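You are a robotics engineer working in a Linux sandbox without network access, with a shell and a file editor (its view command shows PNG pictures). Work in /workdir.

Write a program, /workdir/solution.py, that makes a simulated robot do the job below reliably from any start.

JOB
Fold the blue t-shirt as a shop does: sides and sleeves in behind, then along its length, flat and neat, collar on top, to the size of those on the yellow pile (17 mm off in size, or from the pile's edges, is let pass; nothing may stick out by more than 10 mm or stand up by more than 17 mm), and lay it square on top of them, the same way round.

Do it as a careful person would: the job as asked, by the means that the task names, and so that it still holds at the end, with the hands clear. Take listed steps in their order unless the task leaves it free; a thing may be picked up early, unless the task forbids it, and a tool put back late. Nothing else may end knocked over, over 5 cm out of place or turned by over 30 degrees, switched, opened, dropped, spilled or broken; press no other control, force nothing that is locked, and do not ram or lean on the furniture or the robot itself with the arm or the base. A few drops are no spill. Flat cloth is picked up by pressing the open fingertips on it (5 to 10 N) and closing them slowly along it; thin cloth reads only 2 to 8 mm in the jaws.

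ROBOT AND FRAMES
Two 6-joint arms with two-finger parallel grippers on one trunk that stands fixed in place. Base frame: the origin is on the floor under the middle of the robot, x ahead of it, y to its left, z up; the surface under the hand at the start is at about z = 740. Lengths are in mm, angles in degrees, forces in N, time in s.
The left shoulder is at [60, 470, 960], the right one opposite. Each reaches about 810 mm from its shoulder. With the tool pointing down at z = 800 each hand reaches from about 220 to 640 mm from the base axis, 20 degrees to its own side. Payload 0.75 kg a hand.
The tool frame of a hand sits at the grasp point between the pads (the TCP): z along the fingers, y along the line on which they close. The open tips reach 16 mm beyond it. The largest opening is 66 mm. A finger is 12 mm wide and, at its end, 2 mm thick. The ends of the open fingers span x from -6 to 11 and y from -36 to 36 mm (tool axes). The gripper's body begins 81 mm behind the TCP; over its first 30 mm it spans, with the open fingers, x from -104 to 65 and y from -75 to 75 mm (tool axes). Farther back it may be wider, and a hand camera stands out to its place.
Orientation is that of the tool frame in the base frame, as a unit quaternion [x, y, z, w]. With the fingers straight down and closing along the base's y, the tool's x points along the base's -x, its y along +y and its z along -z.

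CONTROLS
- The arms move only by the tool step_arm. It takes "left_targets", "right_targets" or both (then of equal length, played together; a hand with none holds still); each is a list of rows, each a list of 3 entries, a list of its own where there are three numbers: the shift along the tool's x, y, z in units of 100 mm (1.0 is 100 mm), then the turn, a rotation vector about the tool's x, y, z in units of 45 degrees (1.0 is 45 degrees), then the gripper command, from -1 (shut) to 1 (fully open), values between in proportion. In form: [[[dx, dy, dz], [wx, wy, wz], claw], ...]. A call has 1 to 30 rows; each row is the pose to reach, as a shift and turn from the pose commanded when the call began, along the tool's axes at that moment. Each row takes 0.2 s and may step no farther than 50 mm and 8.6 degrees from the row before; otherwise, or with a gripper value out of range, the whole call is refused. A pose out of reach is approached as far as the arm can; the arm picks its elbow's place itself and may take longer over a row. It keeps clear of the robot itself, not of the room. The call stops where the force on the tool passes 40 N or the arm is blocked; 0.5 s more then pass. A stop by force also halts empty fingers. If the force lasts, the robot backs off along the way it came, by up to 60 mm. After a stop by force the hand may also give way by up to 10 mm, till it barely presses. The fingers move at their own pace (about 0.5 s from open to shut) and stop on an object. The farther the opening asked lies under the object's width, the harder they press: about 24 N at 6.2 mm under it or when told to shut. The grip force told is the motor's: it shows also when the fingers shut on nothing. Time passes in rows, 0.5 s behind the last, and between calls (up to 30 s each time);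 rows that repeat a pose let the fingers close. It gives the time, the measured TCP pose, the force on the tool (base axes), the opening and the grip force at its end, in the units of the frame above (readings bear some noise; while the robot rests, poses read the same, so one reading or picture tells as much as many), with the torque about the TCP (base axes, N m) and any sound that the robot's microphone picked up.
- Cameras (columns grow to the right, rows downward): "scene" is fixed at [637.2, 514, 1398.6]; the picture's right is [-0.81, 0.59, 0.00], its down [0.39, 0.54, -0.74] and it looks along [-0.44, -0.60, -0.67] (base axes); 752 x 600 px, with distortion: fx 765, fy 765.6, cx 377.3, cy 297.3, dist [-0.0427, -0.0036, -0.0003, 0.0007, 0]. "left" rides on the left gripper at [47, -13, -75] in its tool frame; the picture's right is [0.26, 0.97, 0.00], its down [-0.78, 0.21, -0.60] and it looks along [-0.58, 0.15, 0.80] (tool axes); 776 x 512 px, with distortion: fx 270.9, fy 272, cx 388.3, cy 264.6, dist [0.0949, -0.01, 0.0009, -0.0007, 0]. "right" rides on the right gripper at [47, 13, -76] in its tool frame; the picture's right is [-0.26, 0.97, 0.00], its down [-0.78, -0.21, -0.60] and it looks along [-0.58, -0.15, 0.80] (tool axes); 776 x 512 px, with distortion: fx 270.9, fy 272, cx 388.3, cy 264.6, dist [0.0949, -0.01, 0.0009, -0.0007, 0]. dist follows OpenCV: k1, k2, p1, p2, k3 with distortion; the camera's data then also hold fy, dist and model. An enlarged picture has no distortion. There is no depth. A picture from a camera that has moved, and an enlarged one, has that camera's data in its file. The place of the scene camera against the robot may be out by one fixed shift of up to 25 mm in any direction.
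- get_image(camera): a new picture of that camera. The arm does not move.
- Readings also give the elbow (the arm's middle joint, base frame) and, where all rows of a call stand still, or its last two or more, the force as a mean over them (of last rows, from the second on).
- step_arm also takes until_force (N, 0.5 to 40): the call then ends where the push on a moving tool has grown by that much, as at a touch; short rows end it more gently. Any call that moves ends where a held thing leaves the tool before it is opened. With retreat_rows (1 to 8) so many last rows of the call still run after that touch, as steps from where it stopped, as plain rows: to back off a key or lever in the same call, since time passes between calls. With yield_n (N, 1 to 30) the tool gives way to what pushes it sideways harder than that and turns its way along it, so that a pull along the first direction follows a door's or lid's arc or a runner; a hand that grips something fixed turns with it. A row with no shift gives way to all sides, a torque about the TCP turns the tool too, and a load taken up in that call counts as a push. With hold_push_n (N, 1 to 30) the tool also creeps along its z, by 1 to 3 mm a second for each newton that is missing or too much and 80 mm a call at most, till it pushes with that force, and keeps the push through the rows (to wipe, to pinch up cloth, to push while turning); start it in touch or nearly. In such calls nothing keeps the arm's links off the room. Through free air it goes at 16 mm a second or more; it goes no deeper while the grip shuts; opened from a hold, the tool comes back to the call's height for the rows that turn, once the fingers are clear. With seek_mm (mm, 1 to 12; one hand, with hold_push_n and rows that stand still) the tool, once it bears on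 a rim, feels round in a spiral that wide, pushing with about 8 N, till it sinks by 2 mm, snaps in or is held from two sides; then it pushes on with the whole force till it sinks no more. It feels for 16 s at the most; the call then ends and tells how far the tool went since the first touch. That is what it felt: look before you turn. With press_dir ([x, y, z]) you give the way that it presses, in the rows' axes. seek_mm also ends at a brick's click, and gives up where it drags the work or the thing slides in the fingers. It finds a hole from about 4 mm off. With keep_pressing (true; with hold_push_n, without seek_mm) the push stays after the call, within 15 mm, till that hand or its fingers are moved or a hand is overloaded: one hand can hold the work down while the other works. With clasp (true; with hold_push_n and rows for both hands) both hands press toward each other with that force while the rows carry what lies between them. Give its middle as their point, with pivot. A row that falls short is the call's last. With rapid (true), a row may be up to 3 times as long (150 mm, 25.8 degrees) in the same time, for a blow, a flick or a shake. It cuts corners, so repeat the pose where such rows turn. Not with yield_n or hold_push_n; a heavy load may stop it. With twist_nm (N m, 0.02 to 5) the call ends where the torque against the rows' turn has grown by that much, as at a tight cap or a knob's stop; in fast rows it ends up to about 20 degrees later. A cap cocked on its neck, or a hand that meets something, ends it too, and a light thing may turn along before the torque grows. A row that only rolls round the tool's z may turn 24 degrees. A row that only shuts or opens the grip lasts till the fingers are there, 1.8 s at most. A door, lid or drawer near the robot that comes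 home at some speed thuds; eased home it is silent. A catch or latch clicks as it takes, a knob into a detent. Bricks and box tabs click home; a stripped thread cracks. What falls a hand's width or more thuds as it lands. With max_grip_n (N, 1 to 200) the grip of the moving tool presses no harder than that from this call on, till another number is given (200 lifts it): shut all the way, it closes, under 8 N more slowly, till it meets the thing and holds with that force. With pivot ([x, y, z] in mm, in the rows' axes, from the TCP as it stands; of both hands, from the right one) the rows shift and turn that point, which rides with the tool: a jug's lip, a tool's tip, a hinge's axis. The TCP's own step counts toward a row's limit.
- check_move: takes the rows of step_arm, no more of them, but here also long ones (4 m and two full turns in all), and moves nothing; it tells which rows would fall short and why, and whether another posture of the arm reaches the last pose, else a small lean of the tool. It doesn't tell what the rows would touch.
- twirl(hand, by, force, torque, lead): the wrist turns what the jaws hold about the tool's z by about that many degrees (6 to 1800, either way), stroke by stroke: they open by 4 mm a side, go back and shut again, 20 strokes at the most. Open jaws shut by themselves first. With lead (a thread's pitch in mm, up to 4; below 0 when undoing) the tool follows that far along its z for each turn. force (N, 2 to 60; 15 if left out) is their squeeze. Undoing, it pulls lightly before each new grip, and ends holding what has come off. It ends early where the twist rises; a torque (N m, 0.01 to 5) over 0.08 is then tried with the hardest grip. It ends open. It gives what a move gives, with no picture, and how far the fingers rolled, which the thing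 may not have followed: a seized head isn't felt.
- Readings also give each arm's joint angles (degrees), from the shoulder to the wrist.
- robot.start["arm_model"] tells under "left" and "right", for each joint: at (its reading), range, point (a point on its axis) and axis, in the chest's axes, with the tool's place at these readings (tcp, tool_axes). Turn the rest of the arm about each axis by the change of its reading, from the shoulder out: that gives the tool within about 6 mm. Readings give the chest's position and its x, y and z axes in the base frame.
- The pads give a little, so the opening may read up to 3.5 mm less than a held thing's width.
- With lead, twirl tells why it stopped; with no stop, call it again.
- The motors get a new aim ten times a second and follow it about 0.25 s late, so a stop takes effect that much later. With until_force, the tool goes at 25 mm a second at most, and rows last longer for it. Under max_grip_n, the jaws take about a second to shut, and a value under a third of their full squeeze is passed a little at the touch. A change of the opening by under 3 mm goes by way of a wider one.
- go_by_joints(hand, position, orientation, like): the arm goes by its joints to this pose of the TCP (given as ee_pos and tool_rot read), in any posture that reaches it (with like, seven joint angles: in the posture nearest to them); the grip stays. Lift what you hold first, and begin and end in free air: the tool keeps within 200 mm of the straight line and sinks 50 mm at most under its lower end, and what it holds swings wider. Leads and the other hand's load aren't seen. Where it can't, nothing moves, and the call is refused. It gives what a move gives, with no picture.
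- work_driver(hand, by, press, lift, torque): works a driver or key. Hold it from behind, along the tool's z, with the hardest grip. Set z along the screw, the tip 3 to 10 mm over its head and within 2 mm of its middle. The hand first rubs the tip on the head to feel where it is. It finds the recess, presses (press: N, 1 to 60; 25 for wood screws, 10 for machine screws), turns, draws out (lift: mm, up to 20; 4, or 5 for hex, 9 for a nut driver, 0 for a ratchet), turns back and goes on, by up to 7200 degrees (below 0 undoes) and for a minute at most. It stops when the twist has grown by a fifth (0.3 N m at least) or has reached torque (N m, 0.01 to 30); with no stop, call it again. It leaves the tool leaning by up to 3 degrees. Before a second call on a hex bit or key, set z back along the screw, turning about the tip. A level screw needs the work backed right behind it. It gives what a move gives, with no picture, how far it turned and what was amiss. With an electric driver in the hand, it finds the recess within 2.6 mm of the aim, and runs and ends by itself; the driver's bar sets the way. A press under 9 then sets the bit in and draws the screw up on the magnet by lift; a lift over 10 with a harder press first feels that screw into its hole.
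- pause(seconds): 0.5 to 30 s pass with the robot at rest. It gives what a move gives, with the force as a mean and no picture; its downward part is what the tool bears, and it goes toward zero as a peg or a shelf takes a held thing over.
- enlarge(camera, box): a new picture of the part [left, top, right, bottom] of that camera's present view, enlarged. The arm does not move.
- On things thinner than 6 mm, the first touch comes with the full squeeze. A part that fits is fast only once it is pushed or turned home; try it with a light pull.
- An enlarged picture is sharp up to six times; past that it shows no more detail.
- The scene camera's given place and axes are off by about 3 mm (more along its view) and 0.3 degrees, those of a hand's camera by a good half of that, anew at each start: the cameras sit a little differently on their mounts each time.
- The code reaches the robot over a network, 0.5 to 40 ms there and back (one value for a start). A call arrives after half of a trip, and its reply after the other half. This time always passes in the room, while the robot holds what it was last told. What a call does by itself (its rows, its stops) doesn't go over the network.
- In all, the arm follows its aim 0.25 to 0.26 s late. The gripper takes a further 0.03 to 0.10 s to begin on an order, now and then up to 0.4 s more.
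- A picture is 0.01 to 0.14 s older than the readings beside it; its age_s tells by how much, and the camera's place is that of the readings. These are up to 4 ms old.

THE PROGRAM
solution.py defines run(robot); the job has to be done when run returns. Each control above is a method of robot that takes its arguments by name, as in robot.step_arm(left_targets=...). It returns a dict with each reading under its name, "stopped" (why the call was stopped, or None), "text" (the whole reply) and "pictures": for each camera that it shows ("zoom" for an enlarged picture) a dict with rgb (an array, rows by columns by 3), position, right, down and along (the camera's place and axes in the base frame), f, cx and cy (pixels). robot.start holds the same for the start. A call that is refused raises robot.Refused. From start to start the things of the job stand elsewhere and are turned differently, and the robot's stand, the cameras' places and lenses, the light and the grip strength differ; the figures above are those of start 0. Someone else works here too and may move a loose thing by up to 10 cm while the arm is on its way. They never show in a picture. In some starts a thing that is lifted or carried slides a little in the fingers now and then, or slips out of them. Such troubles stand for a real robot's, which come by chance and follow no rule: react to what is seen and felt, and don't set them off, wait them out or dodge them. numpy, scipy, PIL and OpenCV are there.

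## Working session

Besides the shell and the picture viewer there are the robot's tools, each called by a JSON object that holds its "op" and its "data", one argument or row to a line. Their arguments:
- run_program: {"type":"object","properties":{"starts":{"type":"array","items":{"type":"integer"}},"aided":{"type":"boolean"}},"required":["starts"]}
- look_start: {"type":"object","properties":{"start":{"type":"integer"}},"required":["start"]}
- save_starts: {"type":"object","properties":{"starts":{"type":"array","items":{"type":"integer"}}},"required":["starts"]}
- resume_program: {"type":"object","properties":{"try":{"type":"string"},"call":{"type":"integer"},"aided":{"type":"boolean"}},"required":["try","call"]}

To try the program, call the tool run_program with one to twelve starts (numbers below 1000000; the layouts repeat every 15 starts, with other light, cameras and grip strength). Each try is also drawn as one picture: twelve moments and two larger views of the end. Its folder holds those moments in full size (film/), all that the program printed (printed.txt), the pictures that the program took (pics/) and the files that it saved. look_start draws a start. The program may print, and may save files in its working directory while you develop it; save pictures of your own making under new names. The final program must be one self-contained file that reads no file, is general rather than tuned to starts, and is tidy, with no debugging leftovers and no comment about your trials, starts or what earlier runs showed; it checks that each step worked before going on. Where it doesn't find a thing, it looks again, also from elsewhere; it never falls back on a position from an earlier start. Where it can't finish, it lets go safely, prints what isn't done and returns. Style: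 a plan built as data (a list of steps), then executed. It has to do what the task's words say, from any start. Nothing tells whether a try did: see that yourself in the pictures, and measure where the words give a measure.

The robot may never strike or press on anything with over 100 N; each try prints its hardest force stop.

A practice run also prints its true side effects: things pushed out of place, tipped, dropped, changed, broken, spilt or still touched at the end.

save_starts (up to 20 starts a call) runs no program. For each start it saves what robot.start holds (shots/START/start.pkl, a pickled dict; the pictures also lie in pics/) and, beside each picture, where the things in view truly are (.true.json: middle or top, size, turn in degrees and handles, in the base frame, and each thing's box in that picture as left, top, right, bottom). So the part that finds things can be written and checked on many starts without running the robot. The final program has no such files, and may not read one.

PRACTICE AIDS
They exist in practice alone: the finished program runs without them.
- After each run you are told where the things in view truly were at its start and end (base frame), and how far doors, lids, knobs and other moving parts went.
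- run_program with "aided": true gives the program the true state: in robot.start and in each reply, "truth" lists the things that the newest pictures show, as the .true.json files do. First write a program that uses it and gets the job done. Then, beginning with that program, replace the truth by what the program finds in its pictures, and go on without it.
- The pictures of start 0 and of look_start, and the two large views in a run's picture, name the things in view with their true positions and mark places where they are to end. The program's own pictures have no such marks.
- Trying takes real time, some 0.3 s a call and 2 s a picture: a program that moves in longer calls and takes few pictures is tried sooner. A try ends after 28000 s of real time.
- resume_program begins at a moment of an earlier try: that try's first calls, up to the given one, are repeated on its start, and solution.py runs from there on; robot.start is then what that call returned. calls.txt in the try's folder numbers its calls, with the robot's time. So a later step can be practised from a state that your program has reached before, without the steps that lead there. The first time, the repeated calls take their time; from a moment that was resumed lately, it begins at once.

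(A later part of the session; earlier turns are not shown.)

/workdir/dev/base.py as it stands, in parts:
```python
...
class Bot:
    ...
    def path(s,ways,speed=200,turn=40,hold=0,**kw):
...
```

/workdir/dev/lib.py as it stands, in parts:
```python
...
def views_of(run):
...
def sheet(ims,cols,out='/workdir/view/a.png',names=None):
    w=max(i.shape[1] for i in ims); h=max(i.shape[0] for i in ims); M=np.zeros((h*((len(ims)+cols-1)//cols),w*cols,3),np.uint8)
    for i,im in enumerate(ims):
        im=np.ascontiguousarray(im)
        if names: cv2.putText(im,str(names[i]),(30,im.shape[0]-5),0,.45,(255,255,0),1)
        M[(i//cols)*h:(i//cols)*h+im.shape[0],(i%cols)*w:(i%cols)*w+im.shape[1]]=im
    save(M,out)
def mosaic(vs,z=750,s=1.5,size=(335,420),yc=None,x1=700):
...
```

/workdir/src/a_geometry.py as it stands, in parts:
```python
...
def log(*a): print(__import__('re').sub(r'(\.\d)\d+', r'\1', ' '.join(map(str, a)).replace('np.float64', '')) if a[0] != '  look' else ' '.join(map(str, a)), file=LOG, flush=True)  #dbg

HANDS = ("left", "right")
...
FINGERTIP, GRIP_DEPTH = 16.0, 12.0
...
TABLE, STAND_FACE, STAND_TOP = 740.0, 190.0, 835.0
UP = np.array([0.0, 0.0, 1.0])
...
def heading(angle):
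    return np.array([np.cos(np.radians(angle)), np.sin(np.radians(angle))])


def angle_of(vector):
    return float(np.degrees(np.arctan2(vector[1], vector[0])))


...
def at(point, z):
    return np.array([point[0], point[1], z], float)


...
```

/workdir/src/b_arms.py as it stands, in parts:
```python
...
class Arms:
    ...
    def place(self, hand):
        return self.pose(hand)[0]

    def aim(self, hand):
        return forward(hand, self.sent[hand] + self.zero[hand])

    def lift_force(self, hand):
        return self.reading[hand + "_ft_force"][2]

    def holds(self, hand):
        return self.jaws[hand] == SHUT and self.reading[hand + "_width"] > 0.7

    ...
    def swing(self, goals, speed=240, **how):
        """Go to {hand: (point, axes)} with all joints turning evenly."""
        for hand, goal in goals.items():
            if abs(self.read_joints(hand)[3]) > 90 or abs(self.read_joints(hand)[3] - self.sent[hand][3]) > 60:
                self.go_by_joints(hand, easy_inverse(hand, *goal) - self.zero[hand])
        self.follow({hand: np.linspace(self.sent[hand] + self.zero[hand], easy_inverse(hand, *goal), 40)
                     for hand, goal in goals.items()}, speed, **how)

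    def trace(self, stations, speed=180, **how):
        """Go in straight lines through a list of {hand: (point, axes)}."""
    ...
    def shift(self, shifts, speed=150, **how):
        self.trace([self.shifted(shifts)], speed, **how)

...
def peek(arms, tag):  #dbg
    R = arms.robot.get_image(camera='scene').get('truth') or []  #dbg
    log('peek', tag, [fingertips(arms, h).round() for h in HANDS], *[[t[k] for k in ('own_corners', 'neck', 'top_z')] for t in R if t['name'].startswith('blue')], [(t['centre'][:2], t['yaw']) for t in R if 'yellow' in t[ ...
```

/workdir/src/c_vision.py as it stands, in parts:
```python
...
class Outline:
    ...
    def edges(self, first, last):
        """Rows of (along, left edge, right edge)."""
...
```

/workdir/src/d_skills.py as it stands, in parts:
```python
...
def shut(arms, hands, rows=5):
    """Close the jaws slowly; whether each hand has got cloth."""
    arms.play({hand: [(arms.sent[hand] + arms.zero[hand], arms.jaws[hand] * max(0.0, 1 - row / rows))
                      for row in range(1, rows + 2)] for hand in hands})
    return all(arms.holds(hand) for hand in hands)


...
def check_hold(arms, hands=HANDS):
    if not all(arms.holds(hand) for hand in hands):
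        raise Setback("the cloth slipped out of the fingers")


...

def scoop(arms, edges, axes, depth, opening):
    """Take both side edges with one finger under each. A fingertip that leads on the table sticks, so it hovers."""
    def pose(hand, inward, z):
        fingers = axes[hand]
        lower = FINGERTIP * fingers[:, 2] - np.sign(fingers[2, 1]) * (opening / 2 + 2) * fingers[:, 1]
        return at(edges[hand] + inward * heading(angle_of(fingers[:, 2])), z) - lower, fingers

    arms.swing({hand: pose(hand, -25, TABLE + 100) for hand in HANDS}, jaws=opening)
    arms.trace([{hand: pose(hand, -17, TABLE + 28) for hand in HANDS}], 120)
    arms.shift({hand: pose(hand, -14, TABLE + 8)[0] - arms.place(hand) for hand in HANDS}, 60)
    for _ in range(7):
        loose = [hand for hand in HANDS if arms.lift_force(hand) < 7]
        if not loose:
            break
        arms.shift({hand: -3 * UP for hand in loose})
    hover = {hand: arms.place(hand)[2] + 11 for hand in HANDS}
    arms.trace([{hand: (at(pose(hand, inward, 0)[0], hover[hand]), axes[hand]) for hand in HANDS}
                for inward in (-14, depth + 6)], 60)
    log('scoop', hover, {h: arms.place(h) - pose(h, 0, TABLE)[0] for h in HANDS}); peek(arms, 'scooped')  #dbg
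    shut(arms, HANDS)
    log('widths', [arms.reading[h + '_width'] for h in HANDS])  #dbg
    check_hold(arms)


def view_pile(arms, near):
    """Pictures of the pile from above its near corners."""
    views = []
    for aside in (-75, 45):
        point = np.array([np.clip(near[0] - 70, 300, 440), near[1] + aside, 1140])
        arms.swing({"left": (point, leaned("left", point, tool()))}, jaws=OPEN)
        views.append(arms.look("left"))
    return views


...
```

```bash
cd /workdir; cat src/e_steps.py src/f_plan.py dev/p.py dev/resume.py dev/last.sh dev/sc.py dev/lib.py
```

```text
# ---------------------------------------------------------------- steps

class Job:
    """What the steps hand on to one another."""

    def __init__(self, robot):
        self.arms = Arms(robot)
        self.lane = 0.0
        self.first_pinch = None
        self.holder = None
        self.held_by_tip = False
        self.hem_hand = None
        self.span = None
        self.ahead = 0.0
        self.pile = None
        self.pile_shift = np.zeros(2)

    @property
    def centre(self):
        return float(np.clip(self.lane - 35, -140, 0))

    @property
    def middle(self):
        """The part of the lane where both hands reach the far corners."""
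        return float(np.clip(self.lane, -170, 60))


def calibrate(job):
    arms, views = job.arms, {hand: [] for hand in HANDS}
    for hand in HANDS:
        arms.take_aim(hand)
    for x, y, z, yaw, lean in ((330, 300, 1100, 0, 0), (420, 340, 1130, 65, 45), (400, 300, 1000, 20, 15),
                               (330, 260, 970, -65, 15), (330, 280, 1100, -95, 30)):
        arms.swing({hand: (mirrored(hand, x, y, z), tool(SIDE[hand] * yaw, lean)) for hand in HANDS}, jaws=OPEN)
        for hand in HANDS:
            views[hand].append(arms.look(hand))
    for hand in HANDS:
        arms.zero[hand] = joint_zeros(views[hand])
    job.lane = free_lane(views["left"] + views["right"])
    log('zero', arms.zero, 'lane', job.lane)  #dbg


def lift(job, hand):
    """Raise one hand with its cloth towards the middle of the lane."""
    arms = job.arms
    above = at((arms.place(hand)[:2] + (440, job.middle / 2)) / 2, 1080)
    arms.trace([arms.shifted({hand: 70 * UP}), {hand: (above, leaned(hand, above, tool(bearing(hand, above)), 30))}])


def pick_up(job):
    arms = job.arms
    if job.first_pinch:
        (hand, spot), heights, job.first_pinch = job.first_pinch, [TABLE], None
    else:
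        views = overlook(arms, job.lane)
        depth = ndimage.distance_transform_edt(shirt_map(views, TABLE + 25))
        inner = GRID[depth > 0.6 * depth.max()]
        spot = inner[np.linalg.norm(inner - (400, 0), axis=1).argmin()]
        hand, heights = "left" if spot[1] > 0 else "right", [TABLE + 25, TABLE]
    arms.swing({OTHER[hand]: rest_pose(OTHER[hand])})
    for z in heights:
        if pinch(arms, {hand: (at(spot, z), pinch_axes(hand, at(spot, z)), 50)}, press=z == TABLE):
            break
    check_hold(arms, [hand])
    lift(job, hand)
    job.holder, job.held_by_tip, job.hem_hand = hand, False, None


def take_diagonal(job):
    """From tip to lowest tip, until the hands hold a hem corner and the opposite sleeve."""
    arms = job.arms
    for _ in range(7):
        hang(arms, job.holder)
        span = grab_lowest(arms, job.holder)
        log('span', span)  #dbg
        if span is None:
            continue
        points = {hand: np.array([470, job.middle / 2 + SIDE[hand] * max(span - 50, 240) / 2, 1230]) for hand in HANDS}
        arms.swing({hand: (point, leaned(hand, point, tool(bearing(hand, point)), 40)) for hand, point in points.items()})
        check_hold(arms)
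        if job.held_by_tip and span > 440:
            job.span = span
            return
        arms.shift({job.holder: 20 * UP}, 40, jaws=OPEN)
        job.holder, job.held_by_tip, job.hem_hand = OTHER[job.holder], True, None
    raise Setback("the shirt does not hang out to its full length")


def take_sleeves(job):
    """Lay the loose sleeve on the table and change the hem corner for it: it lies on that corner's side."""
    arms = job.arms

    def station(x, z):
        return abreast(x, job.middle, z, job.span - 10, 50 if x > 450 else 70, 15 if x > 450 else 0)

    arms.trace([station(520, 1140)], rest=3)
    arms.trace([station(515, 1080), station(400, 920), station(325, 860), station(285, 835)], 160)
    check_hold(arms)
    hand = job.hem_hand or job.holder
    let_go(arms, [hand])
    point = np.array([400, job.middle + SIDE[hand] * 200, 1150])
    arms.swing({hand: (point, leaned(hand, point, tool(-25 * SIDE[hand], 12)))}, jaws=OPEN)
    view = arms.look(hand)
    points = GRID[shirt_map([view])]
    points = points[SIDE[hand] * (points[:, 1] - job.middle) > -170]
    tip = outermost(points, heading(0), 12)
    log('far tip', hand, tip - (0, job.middle))  #dbg
    if SIDE[hand] * (tip[1] - job.middle) < 0:
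        job.holder = job.hem_hand = OTHER[hand]
        lift(job, job.holder)
        return take_diagonal
    tip = outermost(points, heading(15 * SIDE[hand]))
    outward = angle_of(tip - points[np.linalg.norm(points - tip, axis=1) < 50].mean(0))
    spot = at(tip - 14 * heading(outward), TABLE)
    pinch(arms, {hand: (spot, pinch_axes(hand, spot, outward, 1.5), 44)})
    check_hold(arms)
    arms.shift({hand: 80 * UP for hand in HANDS})


def lay_by_sleeves(job):
    """Spread the hem out, away from the robot."""
    arms = job.arms

    def station(x, z):
        return abreast(x, job.middle, z, 400, 50 if x > 450 else 70, 15 if x > 450 else 0)

    arms.trace([station(430, 1100), station(515, 1170)], rest=4)
    arms.trace([station(510, 1100), station(380, 935), station(315, 870), station(280, 825)], 160)
    check_hold(arms)
    let_go(arms, HANDS)


def take_hem(job):
    """Pinch both hem corners, provided that the front lies down; else begin again with the hands changed over."""
    arms = job.arms
    views = overlook(arms, job.middle)
    mask = shirt_map(views)
    points = GRID[mask]
    points = points[points[:, 0] > points[:, 0].max() - 130]
    corners = {hand: outermost(points, heading(40 * SIDE[hand])) for hand in HANDS}
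    across, middle = corners["left"] - corners["right"], (corners["left"] + corners["right"]) / 2
    ahead = angle_of(across) - 90
    log('hem', corners, length(across), ahead, 'print', print_area(views, mask))  #dbg
    if not 270 < length(across) < 350 or abs(ahead) > 30:
        raise Setback("the hem does not lie spread out")
    if print_area(views, mask) > 250:
        hand = "left" if middle[1] > 0 else "right"
        job.first_pinch = hand, middle - 70 * heading(ahead) - 100 * heading(ahead + 90 * SIDE[hand])
        return pick_up
    outward = {hand: ahead + 45 * SIDE[hand] for hand in HANDS}
    spots = {hand: at(corners[hand] - 6 * heading(outward[hand]), TABLE) for hand in HANDS}
    pinch(arms, {hand: (spots[hand], pinch_axes(hand, spots[hand], outward[hand]), 34) for hand in HANDS},
          closer_tip(outward, 6))
    check_hold(arms)
    job.span = length(fingertips(arms, "left") - fingertips(arms, "right"))
    arms.shift({hand: 70 * UP for hand in HANDS})


def lay_by_hem(job):
    """Draw the shirt flat, front down, with its collar at the table's near edge."""
    arms = job.arms

    def station(x, height):
        return abreast(x, job.centre, TABLE + 32 + height, job.span + 10, 60 if x < 500 else 45)

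    arms.trace([station(440, 250), station(300, 470), station(215, 470)], rest=4)
    peek(arms, 'hang')  #dbg
    arms.trace([station(x, height) for x, height in P['lay']], 140)
    check_hold(arms)
    let_go(arms, HANDS)


def survey(job, z=TABLE + 6):
    return Outline(shirt_map(overlook(job.arms, job.centre), z), job.ahead)


def fold_sleeve(job, hand):
    arms, side, shirt = job.arms, SIDE[hand], survey(job)
    if hand == "left":
        job.ahead = shirt.straighten((24, 48), (260, 380))
        line = shirt.middle(260, 380)
    else:
        line = shirt.edge("left", 60, 160) - PACKET[1] / 2
    grip = shirt.edge(hand, 142, 158) - 8 * side
    spot = at(shirt.point(150, grip), TABLE)
    log('sleeve', hand, shirt.near, shirt.ahead, line, grip)  #dbg
    pinch(arms, {hand: (spot, pinch_axes(hand, spot, job.ahead + 90, least=40), 44)})
    check_hold(arms, [hand])
    fold_over(arms, hand, spot[:2], shirt.point(150 + P['dx'], 2 * (line + side * P['fold'][hand]) - grip), 58)


def fold_corner(job, hand):
    arms, side, shirt = job.arms, SIDE[hand], survey(job)
    job.ahead = shirt.straighten((40, 80), (160, 200))
    points = shirt.points[shirt.local[:, 0] > shirt.near + shirt.size[0] - 90]
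    tip = outermost(points, heading(job.ahead + 65 * side))
    outward = angle_of(tip - points[np.linalg.norm(points - tip, axis=1) < 50].mean(0))
    spot = at(tip - 10 * heading(outward), TABLE)
    log('corner', hand, shirt.ahead, shirt.middle(60, 200), spot, outward, 'widths', [shirt.width(a, a + 20) for a in range(30, 380, 50)])  #dbg
    pinch(arms, {hand: (spot, pinch_axes(hand, spot, outward), 44)})
    check_hold(arms, [hand])
    fold_over(arms, hand, spot[:2], shirt.point(395, shirt.middle(60, 200) + side * P['end'][hand]), 40)


def fold_left_sleeve(job):
    return fold_sleeve(job, "left")


def fold_right_sleeve(job):
    return fold_sleeve(job, "right")


def fold_left_corner(job):
    return fold_corner(job, "left")


def fold_right_corner(job):
    return fold_corner(job, "right")


def fold_length(job):
    """Lift the shoulders, which draws the hem clear of the wall, and turn them over onto the hem."""
    arms, strip = job.arms, survey(job, TABLE + 8)
    job.ahead = strip.straighten((40, 80), (240, 340))
    peek(arms, 'strip')  #dbg
    grip = P['s1']
    line, half = strip.middle(grip - 4, grip + 8), strip.width(grip - 4, grip + 8) / 2
    log('strip', strip.near, strip.size, strip.ahead, 'widths', [strip.width(a, a + 20) for a in range(30, 390, 50)], 'middles', [strip.middle(a, a + 20) for a in range(30, 390, 50)])  #dbg
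    scoop(arms, {hand: strip.point(grip, line + SIDE[hand] * half) for hand in HANDS},
          {hand: sideways(hand, job.ahead, 80, 55, 58) for hand in HANDS}, 10, 50)

    def station(along, height, lean, roll):
        return {hand: held(at(strip.point(along, line + SIDE[hand] * (half - P['in1'])), TABLE + height),
                           sideways(hand, job.ahead, 80 - along / 40, lean, roll)) for hand in HANDS}

    end = P['land']
    arms.trace([station(grip, 65, 55, 58), station(grip - 5, 105, 58, 50), station(grip - 28, 122, 60, 40)], 100)
    peek(arms, 'lifted')  #dbg
    arms.trace([station(grip + 10, 125, 60, 15), station(grip + 100, 110, 60, -30), station(grip + 180, 100, 58, -55)], 100)
    peek(arms, 'mid')  #dbg
    arms.trace([station(end - 12, 88, 55, -60), station(end, 58, 55, -70)], 100)
    check_hold(arms)
    peek(arms, 'laid')  #dbg
    let_go(arms, HANDS, 36)


def find_pile(job):
    job.pile = pile_outline(view_pile(job.arms, job.pile.centre))
    log('pile', job.pile.centre, job.pile.ahead, job.pile.size); peek(job.arms, 'pile')  #dbg
    return job.pile


def move_pile(job, shift):
    before = job.pile.centre
    push_pile(job.arms, before, job.pile.ahead, shift)
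    job.pile_shift = job.pile_shift + find_pile(job).centre - before


def draw_pile_near(job):
    """Slide the pile to where the right hand, too, can lay the packet on it."""
    for _ in range(2):
        pile = find_pile(job) if not _ else job.pile
        reach = pile.centre + np.array([PACKET[0] / 2 - P['s2'], -65]) @ pile.axes - SHOULDER["right"][:2]
        if length(reach) < 772:
            return
        move_pile(job, (760 - length(reach)) / (reach @ pile.axes[1] / length(reach)) * pile.axes[1])


def lay_on_pile(job):
    arms, pile = job.arms, job.pile
    packet = Outline(shirt_map(overlook(arms, job.centre), TABLE + 22))
    grip = packet.size[0] - P['s2']
    line, half = packet.middle(grip - 6, grip + 6), packet.width(grip - 6, grip + 6) / 2
    log('packet', packet.centre, packet.ahead, packet.size, 'widths', [packet.width(a, a + 10) for a in range(20, 200, 40)], 'middles', [packet.middle(a, a + 10) for a in range(20, 200, 40)]); peek(arms, 'packet')  #dbg
    if P.get('stop'): return  #dbg
    scoop(arms, {hand: packet.point(grip, line + SIDE[hand] * half) for hand in HANDS},
          {hand: sideways(hand, packet.ahead, 78, 52, -80) for hand in HANDS}, P['d2'], OPEN)
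    spread = half - P['in2']

    def station(middle, ahead, z, roll, leans):
        return {hand: held(at(middle + SIDE[hand] * spread * heading(ahead + 90), z), sideways(hand, ahead, 72, lean, roll))
                for hand, lean in zip(HANDS, leans)}

    arms.trace([station(packet.point(grip - back, line), packet.ahead, TABLE + height, roll, leans)
                for back, height, roll, leans in ((5, 65, -75, (52, 54)), (40, 130, -62, (52, 68)), (100, 205, -50, (50, 76)))], 100)
    goal = pile.centre + (packet.size[0] / 2 - P['s2']) * pile.axes[0]

    def over(back, height, roll):
        return station(goal - back * pile.axes[0], pile.ahead, TABLE + PILE_HEIGHT + height, roll, (45, 58 + height / 10))

    arms.trace([over(122, 175, -50)], 120)
    check_hold(arms)
    peek(arms, 'over')  #dbg
    arms.trace([over(112, 128, -48), over(60, 98, -48), over(8, 72, -50)], 80)
    last = over(0, 36, -82)
    arms.trace([{hand: (point + arms.aim(hand)[0] - arms.place(hand), axes) for hand, (point, axes) in last.items()}], 50)
    log('miss', {h: arms.place(h) - last[h][0] for h in HANDS}); peek(arms, 'laid')  #dbg
    let_go(arms, HANDS, 50)
    arms.swing({"right": rest_pose("right")})
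    done = Outline(shirt_map(view_pile(arms, pile.centre), TABLE + PILE_HEIGHT + 18), pile.ahead)  #dbg
    log('done', done.centre - pile.centre, done.size); peek(arms, 'done')  #dbg


def put_pile_back(job):
    if length(job.pile_shift) > 12:
        push_pile(job.arms, job.pile.centre, job.pile.ahead, -job.pile_shift)
        view_pile(job.arms, job.pile.centre - job.pile_shift); peek(job.arms, 'back')  #dbg

# ---------------------------------------------------------------- plan

PLAN = [
    ("find the joints' errors and the free part of the table", calibrate),
    ("pick the shirt up", pick_up),
    ("hold it by a hem corner and the opposite sleeve", take_diagonal),
    ("hold it by both sleeves", take_sleeves),
    ("spread the hem out", lay_by_sleeves),
    ("hold it by both hem corners", take_hem),
    ("lay it flat, front down", lay_by_hem),
    ("fold the left side and sleeve in", fold_left_sleeve),
    ("fold the right side and sleeve in", fold_right_sleeve),
    ("fold the left hem corner in", fold_left_corner),
    ("fold the right hem corner in", fold_right_corner),
    ("fold it along its length", fold_length),
    ("bring the pile within reach of both hands", draw_pile_near),
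    ("lay the packet on the pile", lay_on_pile),
    ("slide the pile back to its place", put_pile_back),
]
MOST_STEPS = 70


def recover(job):
    """After a setback: the step to go on with."""
    arms = job.arms
    holding = [hand for hand in HANDS if arms.holds(hand)]
    free = [hand for hand in HANDS if hand not in holding[:1]]
    let_go(arms, free, OPEN)
    arms.swing({hand: rest_pose(hand) for hand in free})
    if not holding:
        return pick_up
    job.holder, job.held_by_tip, job.hem_hand = holding[0], False, None
    lift(job, job.holder)
    return take_diagonal


def run(robot):
    job = Job(robot)
    actions = [action for _, action in PLAN]
    index = 0
    if 'RESUME' in globals(): index = RESUME(job, actions)  #dbg
    for _ in range(MOST_STEPS):
        name, action = PLAN[index]
        log('=====', action.__name__, 'call', robot._n, 't', job.arms.reading.get('time'))  #dbg
        pickle.dump(({k: (vars(v) if k == 'pile' and v else v) for k, v in vars(job).items() if k != 'arms'}, dict({k: getattr(job.arms, k) for k in ('zero', 'sent', 'jaws')}, reading={k: v for k, v in job.arms.reading.items() if k != 'pictures'}), action.__name__), open('state_%d.pkl' % robot._n, 'wb'))  #dbg
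        if action.__name__ in globals().get('STOP_AT', ()): return  #dbg
        try:
            again = action(job)
        except Setback as setback:
            print(f"{name}: {setback}")
            log('SETBACK', setback)  #dbg
            job.setbacks = getattr(job, 'setbacks', 0) + 1  #dbg
            if job.setbacks > globals().get('SETBACKS', 0): return  #dbg
            again = recover(job)
        index = actions.index(again) if again else index + 1
        if index == len(PLAN):
            log('===== end call', robot._n)  #dbg
            return
P.update(lay=[(212,385),(300,350),(450,225),(580,95),(655,8)])
P.update(dx=-15, fold=dict(left=98,right=100), end=dict(left=30,right=16), s1=36, in1=7, land=358, s2=85, d2=14, in2=22)
"python3 dev/resume.py RUN CALL(state number) [STEP] [python lines...] : builds solution.py that goes on from that state"
import sys,base64,subprocess,pickle
run,n=sys.argv[1:3]; raw=open(f'/workdir/runs/{run}/state_{n}.pkl','rb').read()
step=sys.argv[3] if len(sys.argv)>3 and sys.argv[3]!='-' else pickle.loads(raw)[2]
open('/workdir/dev/_r.py','w').write(f'''
import base64
STATE=pickle.loads(base64.b64decode({base64.b64encode(raw)!r}))
def RESUME(job,actions):
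    vars(job).update(STATE[0]); vars(job.arms).update(STATE[1]); job.setbacks=0
    d=job.pile or dict(centre=np.array([400,335.])); job.pile=Outline.__new__(Outline); vars(job.pile).update(d)
    return [a.__name__ for a in actions].index({step!r})
_run=run
def run(robot):
    robot.start=STATE[1]['reading']; _run(robot)
'''+'\n'.join(open(a).read() if a.endswith('.py') else a for a in sys.argv[4:])+'\n')
subprocess.run(['python3','/workdir/build.py','/workdir/dev/_r.py']); tm=pickle.loads(raw)[1]['reading']['time']; print('resume',run,'call',[l.split()[0] for l in open(f'/workdir/runs/{run}/calls.txt') if l.split()[0].isdigit() and abs(float(l.split()[1])-tm)<.11],step)
#!/bin/bash
# last.sh STEP scene-idx hand-idx [z]
cd /workdir; rm -f view/a.png; R=${R:-$(ls runs | tail -1)}; echo $R
dev/sl.sh $R $1 | grep -v "^left_\|^right_\|joints allow\|^chest" | sed 's/\. *\]/]/g; s/\.,/,/g; s/  */ /g; s/(\[/[/g; s/\])/]/g; s/, /,/g'
[ -n "$2" ] && python3 dev/sc.py $R "$2" "$3" $4
"python3 dev/sc.py RUN [scene idx list] [hand idx list] z : scene pictures + top views"
import sys; sys.path.insert(0,'/workdir/dev')
from lib import *
run='/workdir/runs/'+sys.argv[1]
fs=sorted(glob.glob(run+'/pics/*scene.png'))
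idx=[i for i in eval(sys.argv[2]) if -len(fs)<=i<len(fs)]
def crop(im):
    l=np.log(im+6.); m=ndimage.binary_opening(l[...,2]-l[...,0]>.55,iterations=2); r,c=np.nonzero(m)
    if len(r)<50 or os.environ.get('FULL'): return cv2.resize(im,(420,335),interpolation=cv2.INTER_AREA)
    r0=int(np.clip(np.median(r)-190,0,im.shape[0]-335)); c0=int(np.clip(np.median(c)-210,0,im.shape[1]-420)); return im[r0:r0+335,c0:c0+420]
ims=[crop(load(fs[i])['rgb']) for i in idx]
N=[os.path.basename(fs[i]) for i in idx]
if len(sys.argv)>3:
    V=views_of(run)
    for g in eval(sys.argv[3]):
        if not -len(V)<=g[0]<len(V): continue
        vs=[V[i] for i in g]; z=float(sys.argv[4]) if len(sys.argv)>4 else 750
        ims.append(mosaic(vs,z)); N.append(vs[0].n)
if not ims: ims=[cv2.resize(np.array(Image.open(sorted(glob.glob(run+'/film/*.png'))[-1]).convert('RGB'))[:,70:570],(420,335))]
sheet([np.uint8(255*(i/255.)**.75) for i in ims],min(3,len(ims)),names=N+['end'])
import sys,os,glob,json,re,numpy as np,cv2,runpy
from PIL import Image
sys.path.insert(0,'/workdir/dev')
from util import load,save
_c=os.getcwd(); os.chdir('/tmp')
exec(''.join(open(f).read() for f in sorted(glob.glob('/workdir/src/*.py'))))
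os.chdir(_c)
def log(*a): print(*a)
def views_of(run):
    "views of a try, from its log"
    L=[(m.group(1),int(m.group(2)),json.loads(m.group(3))) for m in re.finditer(r'look (\w+) (\d+) (.*)',open(run+'/log.txt').read())]
    fs=sorted(f for f in glob.glob(run+'/pics/*.png') if re.search(r'\d_(left|right).png',f))[-len(L):]
    V=[]
    for f,(h,n,(q,z)) in zip(fs,L):
        assert h in f,(f,h)
        v=View(h,load(f),np.array(q),np.array(z)); v.n=n; v.f=f; V.append(v)
    return V
def top(v,z=742,xr=(170,720),yr=(-450,450),s=1.5,dim=True):
    xs=np.arange(xr[1],xr[0],-s); ys=np.arange(yr[1],yr[0],-s)
    P=np.stack(list(np.meshgrid(xs,ys,indexing='ij'))+[np.full((len(xs),len(ys)),z)],-1)
    c,r,ok=v.project(P); im=cv2.remap(v.rgb,np.float32(c),np.float32(r),cv2.INTER_LINEAR)
    if dim: im[~ok]=im[~ok]//2
    for x in range(200,800,100): cv2.line(im,(0,int((xr[1]-x)/s)),(8,int((xr[1]-x)/s)),(0,255,0)); cv2.putText(im,str(x),(9,int((xr[1]-x)/s)+4),0,.35,(0,255,0))
    for y in range(-600,700,100): cv2.line(im,(int((yr[1]-y)/s),0),(int((yr[1]-y)/s),8),(0,255,0)); cv2.putText(im,str(y),(int((yr[1]-y)/s)-10,18),0,.35,(0,255,0))
    return im
def raw(v,k=.5): return cv2.resize(v.rgb[::-1,::-1],None,fx=k,fy=k,interpolation=cv2.INTER_AREA)
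def sheet(ims,cols,out='/workdir/view/a.png',names=None):
    w=max(i.shape[1] for i in ims); h=max(i.shape[0] for i in ims); M=np.zeros((h*((len(ims)+cols-1)//cols),w*cols,3),np.uint8)
    for i,im in enumerate(ims):
        im=np.ascontiguousarray(im)
        if names: cv2.putText(im,str(names[i]),(30,im.shape[0]-5),0,.45,(255,255,0),1)
        M[(i//cols)*h:(i//cols)*h+im.shape[0],(i%cols)*w:(i%cols)*w+im.shape[1]]=im
    save(M,out)
def mosaic(vs,z=750,s=1.5,size=(335,420),yc=None,x1=700):
    if yc is None:
        try: yc=GRID[shirt_map(vs,z)][:,1].mean()
        except Setback: yc=0
    xs=x1-s*np.arange(size[0]); ys=yc+s*size[1]/2-s*np.arange(size[1])
    Pn=np.stack(list(np.meshgrid(xs,ys,indexing='ij'))+[np.full(size,z)],-1); T=np.zeros(size+(3,)); W=np.zeros(size)
    for v in vs:
        c,r,ok=v.project(Pn); d=np.linalg.norm(Pn-v.position,axis=-1); w=ok*((v.position[2]-z)/d)**30/d**2
        T+=w[...,None]*cv2.remap(v.rgb,np.float32(c),np.float32(r),cv2.INTER_CUBIC); W+=w
    im=np.uint8(T/np.maximum(W,1e-300)[...,None])
    for x in range(200,800,50): cv2.line(im,(0,int((x1-x)/s)),(6,int((x1-x)/s)),(0,255,0)); x%100 or cv2.putText(im,str(x),(7,int((x1-x)/s)+4),0,.35,(0,120,0))
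    for y in range(-600,700,50): cv2.line(im,(int((ys[0]-y)/s),0),(int((ys[0]-y)/s),6),(0,255,0)); y%100 or cv2.putText(im,str(y),(int((ys[0]-y)/s)-10,16),0,.35,(0,120,0))
    return im
```

{"op": "resume_program", "data": {
  "try": "061_start7",
  "call": 169,
  "aided": true
}}

```text
start 7: the program ran to its end; ended at 308 s after 16 calls; force stops 0; side effects: boat tee is still touched; picture: runs/062_start7/film.png
truly, at the start (base frame, mm): blue t-shirt middle [423.0, 50.0, 768.0], its own corners (two of the hem, then the upper outer ends) [[493.0, 16.0, 742.0], [396.0, 16.0, 741.0], [459.0, 129.0, 741.0], [460.0, 83.0, 777.0]], the middle of its top edge [447.0, 87.0, 769.0], 22% lying open; folded yellow t-shirt middle [399.0, 338.0, 771.0], turned -90.0 degrees; folded yellow t-shirt middle [409.0, 341.0, 750.0], turned -93.0 degrees; red tape gun middle [539.0, -306.0, 769.0], turned 10.0 degrees
truly, at the end (base frame, mm): blue t-shirt middle [443.0, -13.0, 750.0], its own corners (two of the hem, then the upper outer ends) [[609.0, -26.0, 767.0], [611.0, 20.0, 777.0], [369.0, 63.0, 754.0], [340.0, -50.0, 765.0]], the middle of its top edge [254.0, -3.0, 742.0], 47% lying open; folded yellow t-shirt middle [399.0, 338.0, 771.0], turned -90.0 degrees; folded yellow t-shirt middle [409.0, 341.0, 750.0], turned -93.0 degrees; red tape gun middle [539.0, -306.0, 769.0], turned 10.0 degrees; brown carton left bottom flap middle [255.0, -455.0, 749.0], turned to 0.0 degrees (shut 90.0, open 0.0); brown carton left wall middle [345.0, -455.0, 749.0], turned to 2.0 degrees (shut 90.0, open 0.0); brown carton left top flap middle [435.0, -455.0, 749.0], turned to 0.0 degrees (shut 90.0, open 0.0); brown carton front bottom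 flap middle [251.0, -490.0, 742.0], turned to 0.0 degrees (shut 90.0, open 0.0); brown carton middle [345.0, -490.0, 742.0], turned -90.0 degrees; brown carton front top flap middle [439.0, -490.0, 742.0], turned to 0.0 degrees (shut 90.0, open 0.0)
truly, parts that move: brown carton left top flap turns from 90 (shut) to 0 (open) degrees: 0 at the start, 0 to 0 on the way, 0 at the end; brown carton front top flap turns from 90 (shut) to 0 (open) degrees: 0 at the start, 0 to 0 on the way, 0 at the end; brown carton left wall turns from 90 (shut) to 0 (open) degrees: 2 at the start, 2 to 2 on the way, 2 at the end; brown carton left bottom flap turns from 90 (shut) to 0 (open) degrees: 0 at the start, 0 to 0 on the way, 0 at the end; brown carton front bottom flap turns from 90 (shut) to 0 (open) degrees: 0 at the start, 0 to 0 on the way, 0 at the end; light switch rocker turns from -7 (shut) to 7 (open) degrees: 7 at the start, 7 to 7 on the way, 7 at the end
fold it along its length: the cloth slipped out of the fingers
```

```bash
cd /workdir; dev/last.sh fold_length "[0,1,2,3,4,5]" "[[0,1,2,3]]" 755 | grep -v truth; cat dev/sl.sh; cat build.py
```

```text
062_start7
===== fold_length call 1 t 288.4
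peek strip [[ 296,137,1150],[ 293,-199,1157]] [[[609,-26,767],[611,20,777],[370,63,753],[340,-51,765]],[253,-4,742],793] []
strip 237.6 [421. 191.3] -1.5 widths [186.2,187.1,183.8,184.2,182.1,176.2,160.9,130] middles [-9.6,-9.7,-10,-10.6,-10.3,-9.9,-12.2,-15.3]
scoop {left: (781.3),right: (784.9)} {left: [ 0.4,-9.4,7.7],right: [ 0.2,9. ,12.9]}
peek scooped [[292,56,766],[288,-91,771]] [[[609,-26,767],[611,20,777],[370,63,753],[341,-50,765]],[253,-5,742],793] [[399,338],-90)]
widths [2.7,0]
SETBACK the cloth slipped out of the fingers
#!/bin/bash
# short log
grep -v "^  look" runs/$1/log.txt | sed -n "/===== ${2:-pick_up}/,\$p" | grep -v "${3:-^  t=}" | sed "s/'//g; s/\.0\b//g; s/own_corners: //; s/array//g" | uniq | cut -c1-190
"python3 build.py [--final] extra.py ...: joins src/*.py (and the extras) into solution.py"
import sys,glob,re
final='--final' in sys.argv; extra=[a for a in sys.argv[1:] if not a.startswith('--')]
t=''.join(open(f).read() for f in sorted(glob.glob('/workdir/src/*.py'))+extra)
if final: t=''.join(l for l in t.splitlines(True) if not l.rstrip().endswith('#dbg'))
open('/workdir/solution.py','w').write(t.rstrip()+'\n')
```

View /workdir/view/a.png

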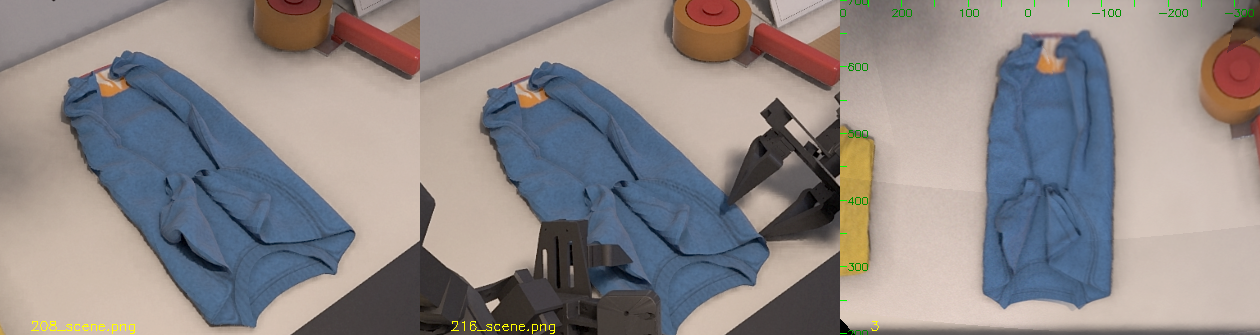

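```bash
cd /workdir; grep "^  t=" runs/062_start7/log.txt | tail -n 16 | cut -c1-170; for r in 061 060 059 058; do grep -h "^scoop\|^widths" runs/${r}_*/log.txt | cut -c1-170; done
```

```text
  t=293.4 r=6 #5 l [ 290.  138. 1180.] err [  5.4  -0.5 -14.3] rot 2 w 63.6 F [1.2, -1.8, 0.0] q [-55.  11.  52.   0. 111. -35.]
  t=293.4 r=6 #5 r [ 290. -202. 1180.] err [ 3.5  3.  -7.1] rot 1 w 66.0 F [3.8, 4.4, 3.7] q [ 49.   4.  62.   0. 115.  29.]
  t=298.7 r=12 #9 l [286. 103. 868.] err [-1.5 -0.7 -1.7] rot 1 w 50.7 F [-0.9, -1.3, 2.8] q [-45.  14. 134.  62. -33.  23.]
  t=298.7 r=12 #9 r [ 280. -137.  868.] err [-0.9 -0.7 -0.5] rot 1 w 51.0 F [0.8, 1.4, 3.0] q [ 43.  10. 141. -57. -35. -28.]
  t=300.4 r=13 #10 l [287.  95. 796.] err [-3.3  4.6 -5.5] rot 1 w 50.7 F [-1.4, 1.0, 2.9] q [-46.  29. 132.  47. -40.  41.]
  t=300.4 r=13 #10 r [ 281. -130.  796.] err [-2.2 -5.9 -5.3] rot 1 w 51.0 F [-1.4, -3.4, 3.0] q [ 44.  27. 139. -42. -44. -46.]
  t=301.3 r=14 #11 l [291.  87. 781.] err [-2.1  6.8 -6.5] rot 2 w 50.7 F [-1.5, 2.8, 2.5] q [-47.  32. 130.  45. -41.  43.]
  t=301.3 r=14 #11 r [ 284. -121.  781.] err [-1.7 -7.8 -5.5] rot 1 w 51.0 F [-2.0, -2.2, 2.5] q [ 45.  30. 137. -40. -45. -48.]
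  t=302.3 r=14 #12 l [291.  87. 778.] err [-1.8  6.3 -5.5] rot 1 w 50.7 F [-1.6, 1.1, 3.6] q [-47.  33. 130.  45. -42.  43.]
  t=302.3 r=14 #12 r [ 284. -121.  778.] err [-0.9 -6.9 -4.5] rot 1 w 50.7 F [-5.1, -8.8, 11.5] q [ 45.  31. 137. -40. -45. -49.]
  t=303.0 r=15 #13 l [291.  87. 775.] err [-2.   6.4 -5.4] rot 1 w 50.7 F [-1.7, 4.9, 5.1] q [-47.  33. 130.  44. -42.  44.]
  t=303.7 r=15 #14 l [291.  87. 772.] err [-2.   5.3 -2.1] rot 1 w 50.3 F [-4.8, 11.9, 14.5] q [-47.  34. 129.  44. -42.  44.]
  t=305.4 r=18 #15 l [292.  62. 781.] err [-1.9  6.4 -5.7] rot 1 w 50.7 F [-1.8, 3.0, 1.8] q [-50.  34. 126.  44. -38.  41.]
  t=305.4 r=18 #15 r [288. -97. 785.] err [-3.  -6.7 -4.1] rot 1 w 51.0 F [-2.0, -2.6, 2.6] q [ 47.  31. 133. -40. -42. -45.]
  t=308.2 r=32 #17 l [292.  62. 781.] err [-3.4  4.6 -5.5] rot 1 w 2.7 F [-1.9, 1.9, 1.6] q [-50.  34. 126.  44. -38.  41.]
  t=308.2 r=32 #17 r [288. -97. 785.] err [-4.1 -5.4 -5. ] rot 1 w 0.0 F [-1.6, -1.5, 1.8] q [ 47.  31. 133. -40. -42. -45.]
scoop {'left': np.float64(781.013872928527), 'right': np.float64(784.7697724773578)} {'left': array([ 0. , -9.8,  7.8]), 'right': array([-0.8,  8.5, 11.2])}
widths [3.6, 2.7]
scoop {'left': np.float64(786.4888481971433), 'right': np.float64(790.0346092416248)} {'left': array([ 7.3, -6.8, -1.9]), 'right': array([8.4, 6.2, 2.6])}
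widths [4.2, 4.9]
scoop {'left': array([10.1, -2. , -2. ]), 'right': array([5.8, 2.5, 2.7])}
widths [8.8, 4.6]
scoop {'left': array([ 8.9, -2.9, -1.8]), 'right': array([5.4, 3.7, 2.5])}
widths [8.5, 4.4]
scoop {'left': array([ 2.1, -9.1,  7.8]), 'right': array([ 1.2,  8.7, 10.5])}
widths [4.1, 2.9] [array([287.6,  55. , 765.8]), array([284.3, -69.2, 767.6])]
```

```bash
cd /workdir; python3 - <<'E'
import re
s=open('src/d_skills.py').read()
a=s.index('def scoop('); b=s.index('def view_pile')
s=s[:a]+'''def scoop(arms, edges, axes, depth, opening):
    """Take both side edges with one finger under each. A fingertip that leads on the table sticks, so it hovers."""
    def pose(hand, inward, z):
        fingers = axes[hand]
        lower = FINGERTIP * fingers[:, 2] - np.sign(fingers[2, 1]) * (opening / 2 + 2) * fingers[:, 1]
        return at(edges[hand] + inward * heading(angle_of(fingers[:, 2])), z) - lower, fingers

    arms.swing({hand: pose(hand, -25, TABLE + 100) for hand in HANDS}, jaws=opening)
    arms.trace([{hand: pose(hand, -19, TABLE + 22) for hand in HANDS}], 120)
    sag = {hand: arms.aim(hand)[0] - arms.place(hand) for hand in HANDS}
    arms.trace([{hand: (pose(hand, -16, TABLE + 6)[0] + sag[hand], axes[hand]) for hand in HANDS}], 60)
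    for _ in range(7):
        loose = [hand for hand in HANDS if arms.lift_force(hand) < 8]
        if not loose:
            break
        arms.shift({hand: -3 * UP for hand in loose})
    touch = {hand: arms.place(hand)[2] for hand in HANDS}
    for deeper, hover in ((0, 4), (7, 3), (14, 2)):
        hands = [hand for hand in HANDS if not arms.holds(hand)]
        if hands:
            arms.trace([{hand: (at(pose(hand, inward, 0)[0], touch[hand] + hover + rise) + sag[hand], axes[hand])
                         for hand in hands} for inward, rise in ((-16, 3), (-8, 0))], 60, jaws=opening)
            arms.shift({hand: (depth + deeper + 8) * at(heading(angle_of(axes[hand][:, 2])), 0) for hand in hands}, 50)
            log('scoop', {h: (arms.place(h) - pose(h, 0, TABLE)[0], arms.place(h)[2] - touch[h], arms.lift_force(h)) for h in hands}); peek(arms, 'scooped')  #dbg
            shut(arms, hands)
            log('widths', [arms.reading[h + '_width'] for h in HANDS])  #dbg
    check_hold(arms)


'''+s[b:]
open('src/d_skills.py','w').write(s)
E
sed -i 's/, 10, 50)/, P["d1"], 50)/' src/e_steps.py; sed -i 's/s1=36,/s1=36, d1=12,/; s/d2=14/d2=15/' dev/p.py; python3 dev/resume.py 061_start7 62 - dev/p.py
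```

```text
resume 061_start7 call ['169'] fold_length
```

{"op": "resume_program", "data": {
  "try": "061_start7",
  "call": 169,
  "aided": true
}}

```text
start 7: the program ran to its end; ended at 425 s after 84 calls; force stops 0; side effects: none; picture: runs/063_start7/film.png
truly, at the start (base frame, mm): blue t-shirt middle [423.0, 50.0, 768.0], its own corners (two of the hem, then the upper outer ends) [[493.0, 16.0, 742.0], [396.0, 16.0, 741.0], [459.0, 129.0, 741.0], [460.0, 83.0, 777.0]], the middle of its top edge [447.0, 87.0, 769.0], 22% lying open; folded yellow t-shirt middle [399.0, 338.0, 771.0], turned -90.0 degrees; folded yellow t-shirt middle [409.0, 341.0, 750.0], turned -93.0 degrees; red tape gun middle [539.0, -306.0, 769.0], turned 10.0 degrees
truly, at the end (base frame, mm): blue t-shirt middle [383.0, 341.0, 804.0], its own corners (two of the hem, then the upper outer ends) [[400.0, 319.0, 785.0], [445.0, 422.0, 783.0], [363.0, 430.0, 814.0], [360.0, 261.0, 799.0]], the middle of its top edge [485.0, 344.0, 783.0], 26% lying open; folded yellow t-shirt middle [401.0, 332.0, 771.0], turned -88.0 degrees; brown carton left wall middle [345.0, -455.0, 749.0], turned to 2.0 degrees (shut 90.0, open 0.0); brown carton left bottom flap middle [255.0, -455.0, 749.0], turned to 0.0 degrees (shut 90.0, open 0.0); brown carton left top flap middle [435.0, -455.0, 749.0], turned to 0.0 degrees (shut 90.0, open 0.0); red tape gun middle [537.0, -315.0, 769.0], turned 12.0 degrees; brown carton middle [345.0, -490.0, 742.0], turned -90.0 degrees; brown carton front bottom flap middle [251.0, -490.0, 742.0], turned to 0.0 degrees (shut 90.0, open 0.0); brown carton front top flap middle [439.0, -490.0, 742.0], turned to 0.0 degrees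 (shut 90.0, open 0.0)
truly, parts that move: brown carton left top flap turns from 90 (shut) to 0 (open) degrees: 0 at the start, 0 to 0 on the way, 0 at the end; light switch rocker turns from -7 (shut) to 7 (open) degrees: 7 at the start, 7 to 7 on the way, 7 at the end; brown carton left bottom flap turns from 90 (shut) to 0 (open) degrees: 0 at the start, 0 to 0 on the way, 0 at the end; brown carton left wall turns from 90 (shut) to 0 (open) degrees: 2 at the start, 2 to 2 on the way, 2 at the end; brown carton front bottom flap turns from 90 (shut) to 0 (open) degrees: 0 at the start, 0 to 0 on the way, 0 at the end; brown carton front top flap turns from 90 (shut) to 0 (open) degrees: 0 at the start, 0 to 0 on the way, 0 at the end; door lever turns from 0 (shut) to 40 (open) degrees: -0 at the start, -0 to -0 on the way, -0 at the end
```

```bash
cd /workdir; dev/last.sh fold_length "[1,2,3,4,7,8,9,10,11]" | grep -v truth
```

```text
063_start7
===== fold_length call 1 t 288.4
peek strip [[ 296,136,1149],[ 294,-200,1157]] [[[609,-26,767],[611,20,777],[370,63,753],[340,-51,765]],[253,-4,742],793] []
strip 237.6 [421.1 191.7] -1.5 widths [186.2,187.1,182.3,184.3,182.3,176.1,160,130] middles [-9.5,-9.6,-10.7,-10.5,-10.2,-9.8,-12.5,-15.1]
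scoop {left: ([ 2.5,-10.9,7.7],(5.1),3.3),right: ([ 2.6,11.2,9.1],(3.9),2.4)}
peek scooped [[294,55,766],[290,-89,768]] [[[609,-26,767],[611,20,777],[369,62,754],[341,-50,765]],[252,-5,742],794] [[399,338],-90)]
widths [1.4,2.9]
peek lifted [[248,72,851],[ 244,-105,853]] [[[564,-15,760],[555,17,777],[318,60,806],[290,-55,810]],[196,-4,824],866] [[399,338],-90)]
peek mid [[446,65,831],[ 444,-109,829]] [[[561,-16,760],[552,18,777],[378,63,762],[372,-68,749]],[480,-9,775],836] [[399,338],-90)]
peek laid [[588,60,784],[ 583,-112,787]] [[[579,-16,758],[608,46,742],[490,58,785],[473,-90,756]],[599,1,761],798] [[399,338],-90)]
===== draw_pile_near call 25 t 329.7
pile [396. 333] 0 [218. 180]
peek pile [[ 332,378,1118],[ 568,-165,859]] [[[579,-17,758],[608,46,742],[484,57,784],[471,-91,755]],[598,1,762],798] [[399,338],-90)]
pushed [397.1 364.5 753.4] [396. 358.9]
pile [396. 266] 0 [218. 182]
peek pile [[ 327,376,1121],[ 567,-166,860]] [[[579,-17,758],[608,46,742],[484,57,784],[471,-91,755]],[598,1,762],798] [[400,269],-90)]
===== lay_on_pile call 41 t 352.6
packet [509.1 -23.6] -0.7 [208.8 200.9] widths [196,194,190.1,190,182] middles [-16.5,-15,-16.5,-20,-25.5]
peek packet [[ 298,136,1151],[ 296,-199,1157]] [[[579,-17,758],[608,46,742],[484,57,784],[471,-91,755]],[598,1,762],798] [[400,269],-90)]
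scoop {left: ([ 2.9,-13.4,1.3],(3.1),2.3),right: ([ 4.9,14. ,4.9],(3.2),1.8)}
peek scooped [[531,35,768],[531,-84,772]] [[[580,-17,758],[608,46,742],[485,55,785],[472,-91,755]],[600,-1,760],799] [[399,269],-90)]
widths [7.5,5.8]
peek over [[290,335,954],[289,189,942]] [[[333,249,878],[334,354,905],[247,358,937],[246,190,900]],[348,270,926],994] [[399,269],-90)]
miss {left: [-1.6,-1.2,0.7],right: [1.8,0.5,0.8]}
peek laid [[413,338,819],[417,193,818]] [[[397,249,784],[439,356,783],[362,348,821],[359,194,803]],[480,272,788],849] [[399,269],-90)]
done [-4. -1] [190. 220]
peek done [[ 329,308,1117],[ 328,-298,1078]] [[[398,249,785],[444,352,783],[363,358,817],[358,191,799]],[484,273,783],840] [[399,269],-90)]
===== put_pile_back call 75 t 407.6
pushed [386.9 233.4 744.6] [396. 237]
peek back [[ 330,377,1118],[ 328,-299,1078]] [[[400,319,785],[445,422,783],[363,430,814],[360,261,799]],[485,344,783],837] [[401,332],-88)]
===== end call 85Traceback (most recent call last):
  File "/workdir/dev/sc.py", line 15, in <module>
    for g in eval(sys.argv[3]):
             ~~~~^^^^^^^^^^^^^
  File "<string>", line 0
    
SyntaxError: invalid syntax
```

View /workdir/view/a.png

```text
The path /workdir/view/a.png does not exist. Please provide a valid path.
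```

```bash
cd /workdir; sed -i 's/^if len(sys.argv)>3:/if len(sys.argv)>3 and sys.argv[3]:/' dev/sc.py; python3 dev/sc.py 063_start7 "[2,3,4,7,9,10,11,12,13]"
```

```text
(no output)
```

View /workdir/view/a.png

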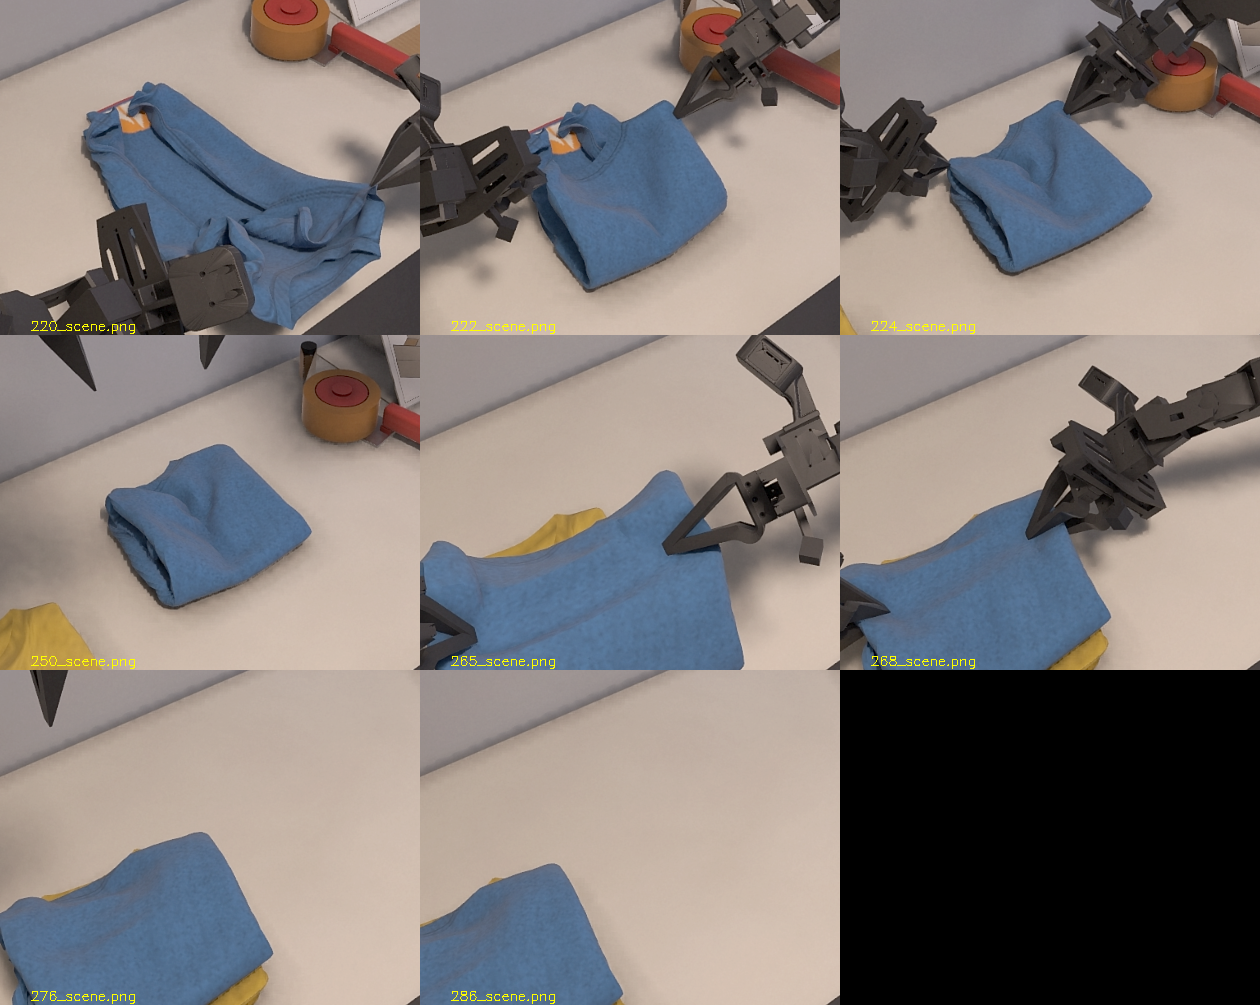

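```bash
cd /workdir; ls runs/063_start7/film | tail -4; python3 - <<'E'
import sys; sys.path.insert(0,'dev')
from lib import *
V=views_of('runs/063_start7')
print([(v.hand,v.n) for v in V])
fs=sorted(glob.glob('runs/063_start7/film/*.png'))[-2:]
ims=[cv2.resize(np.array(Image.open(f).convert('RGB')),(630,500),interpolation=cv2.INTER_AREA) for f in fs]
ims+=[mosaic(V[-10:-6][:0] or V[8:12],765,s=.8,size=(500,630),x1=700), mosaic(V[-2:],815,s=.8,size=(500,630),x1=600)]
sheet([np.uint8(255*(i/255.)**.75) for i in ims],2)
E
```

```text
08_391s.png
09_397s.png
10_425s.png
11_425s.png
[('left', 3), ('right', 4), ('left', 6), ('right', 7), ('left', 28), ('left', 30), ('left', 38), ('left', 40), ('left', 44), ('right', 45), ('left', 47), ('right', 48), ('left', 72), ('left', 74), ('left', 82), ('left', 84)]
```

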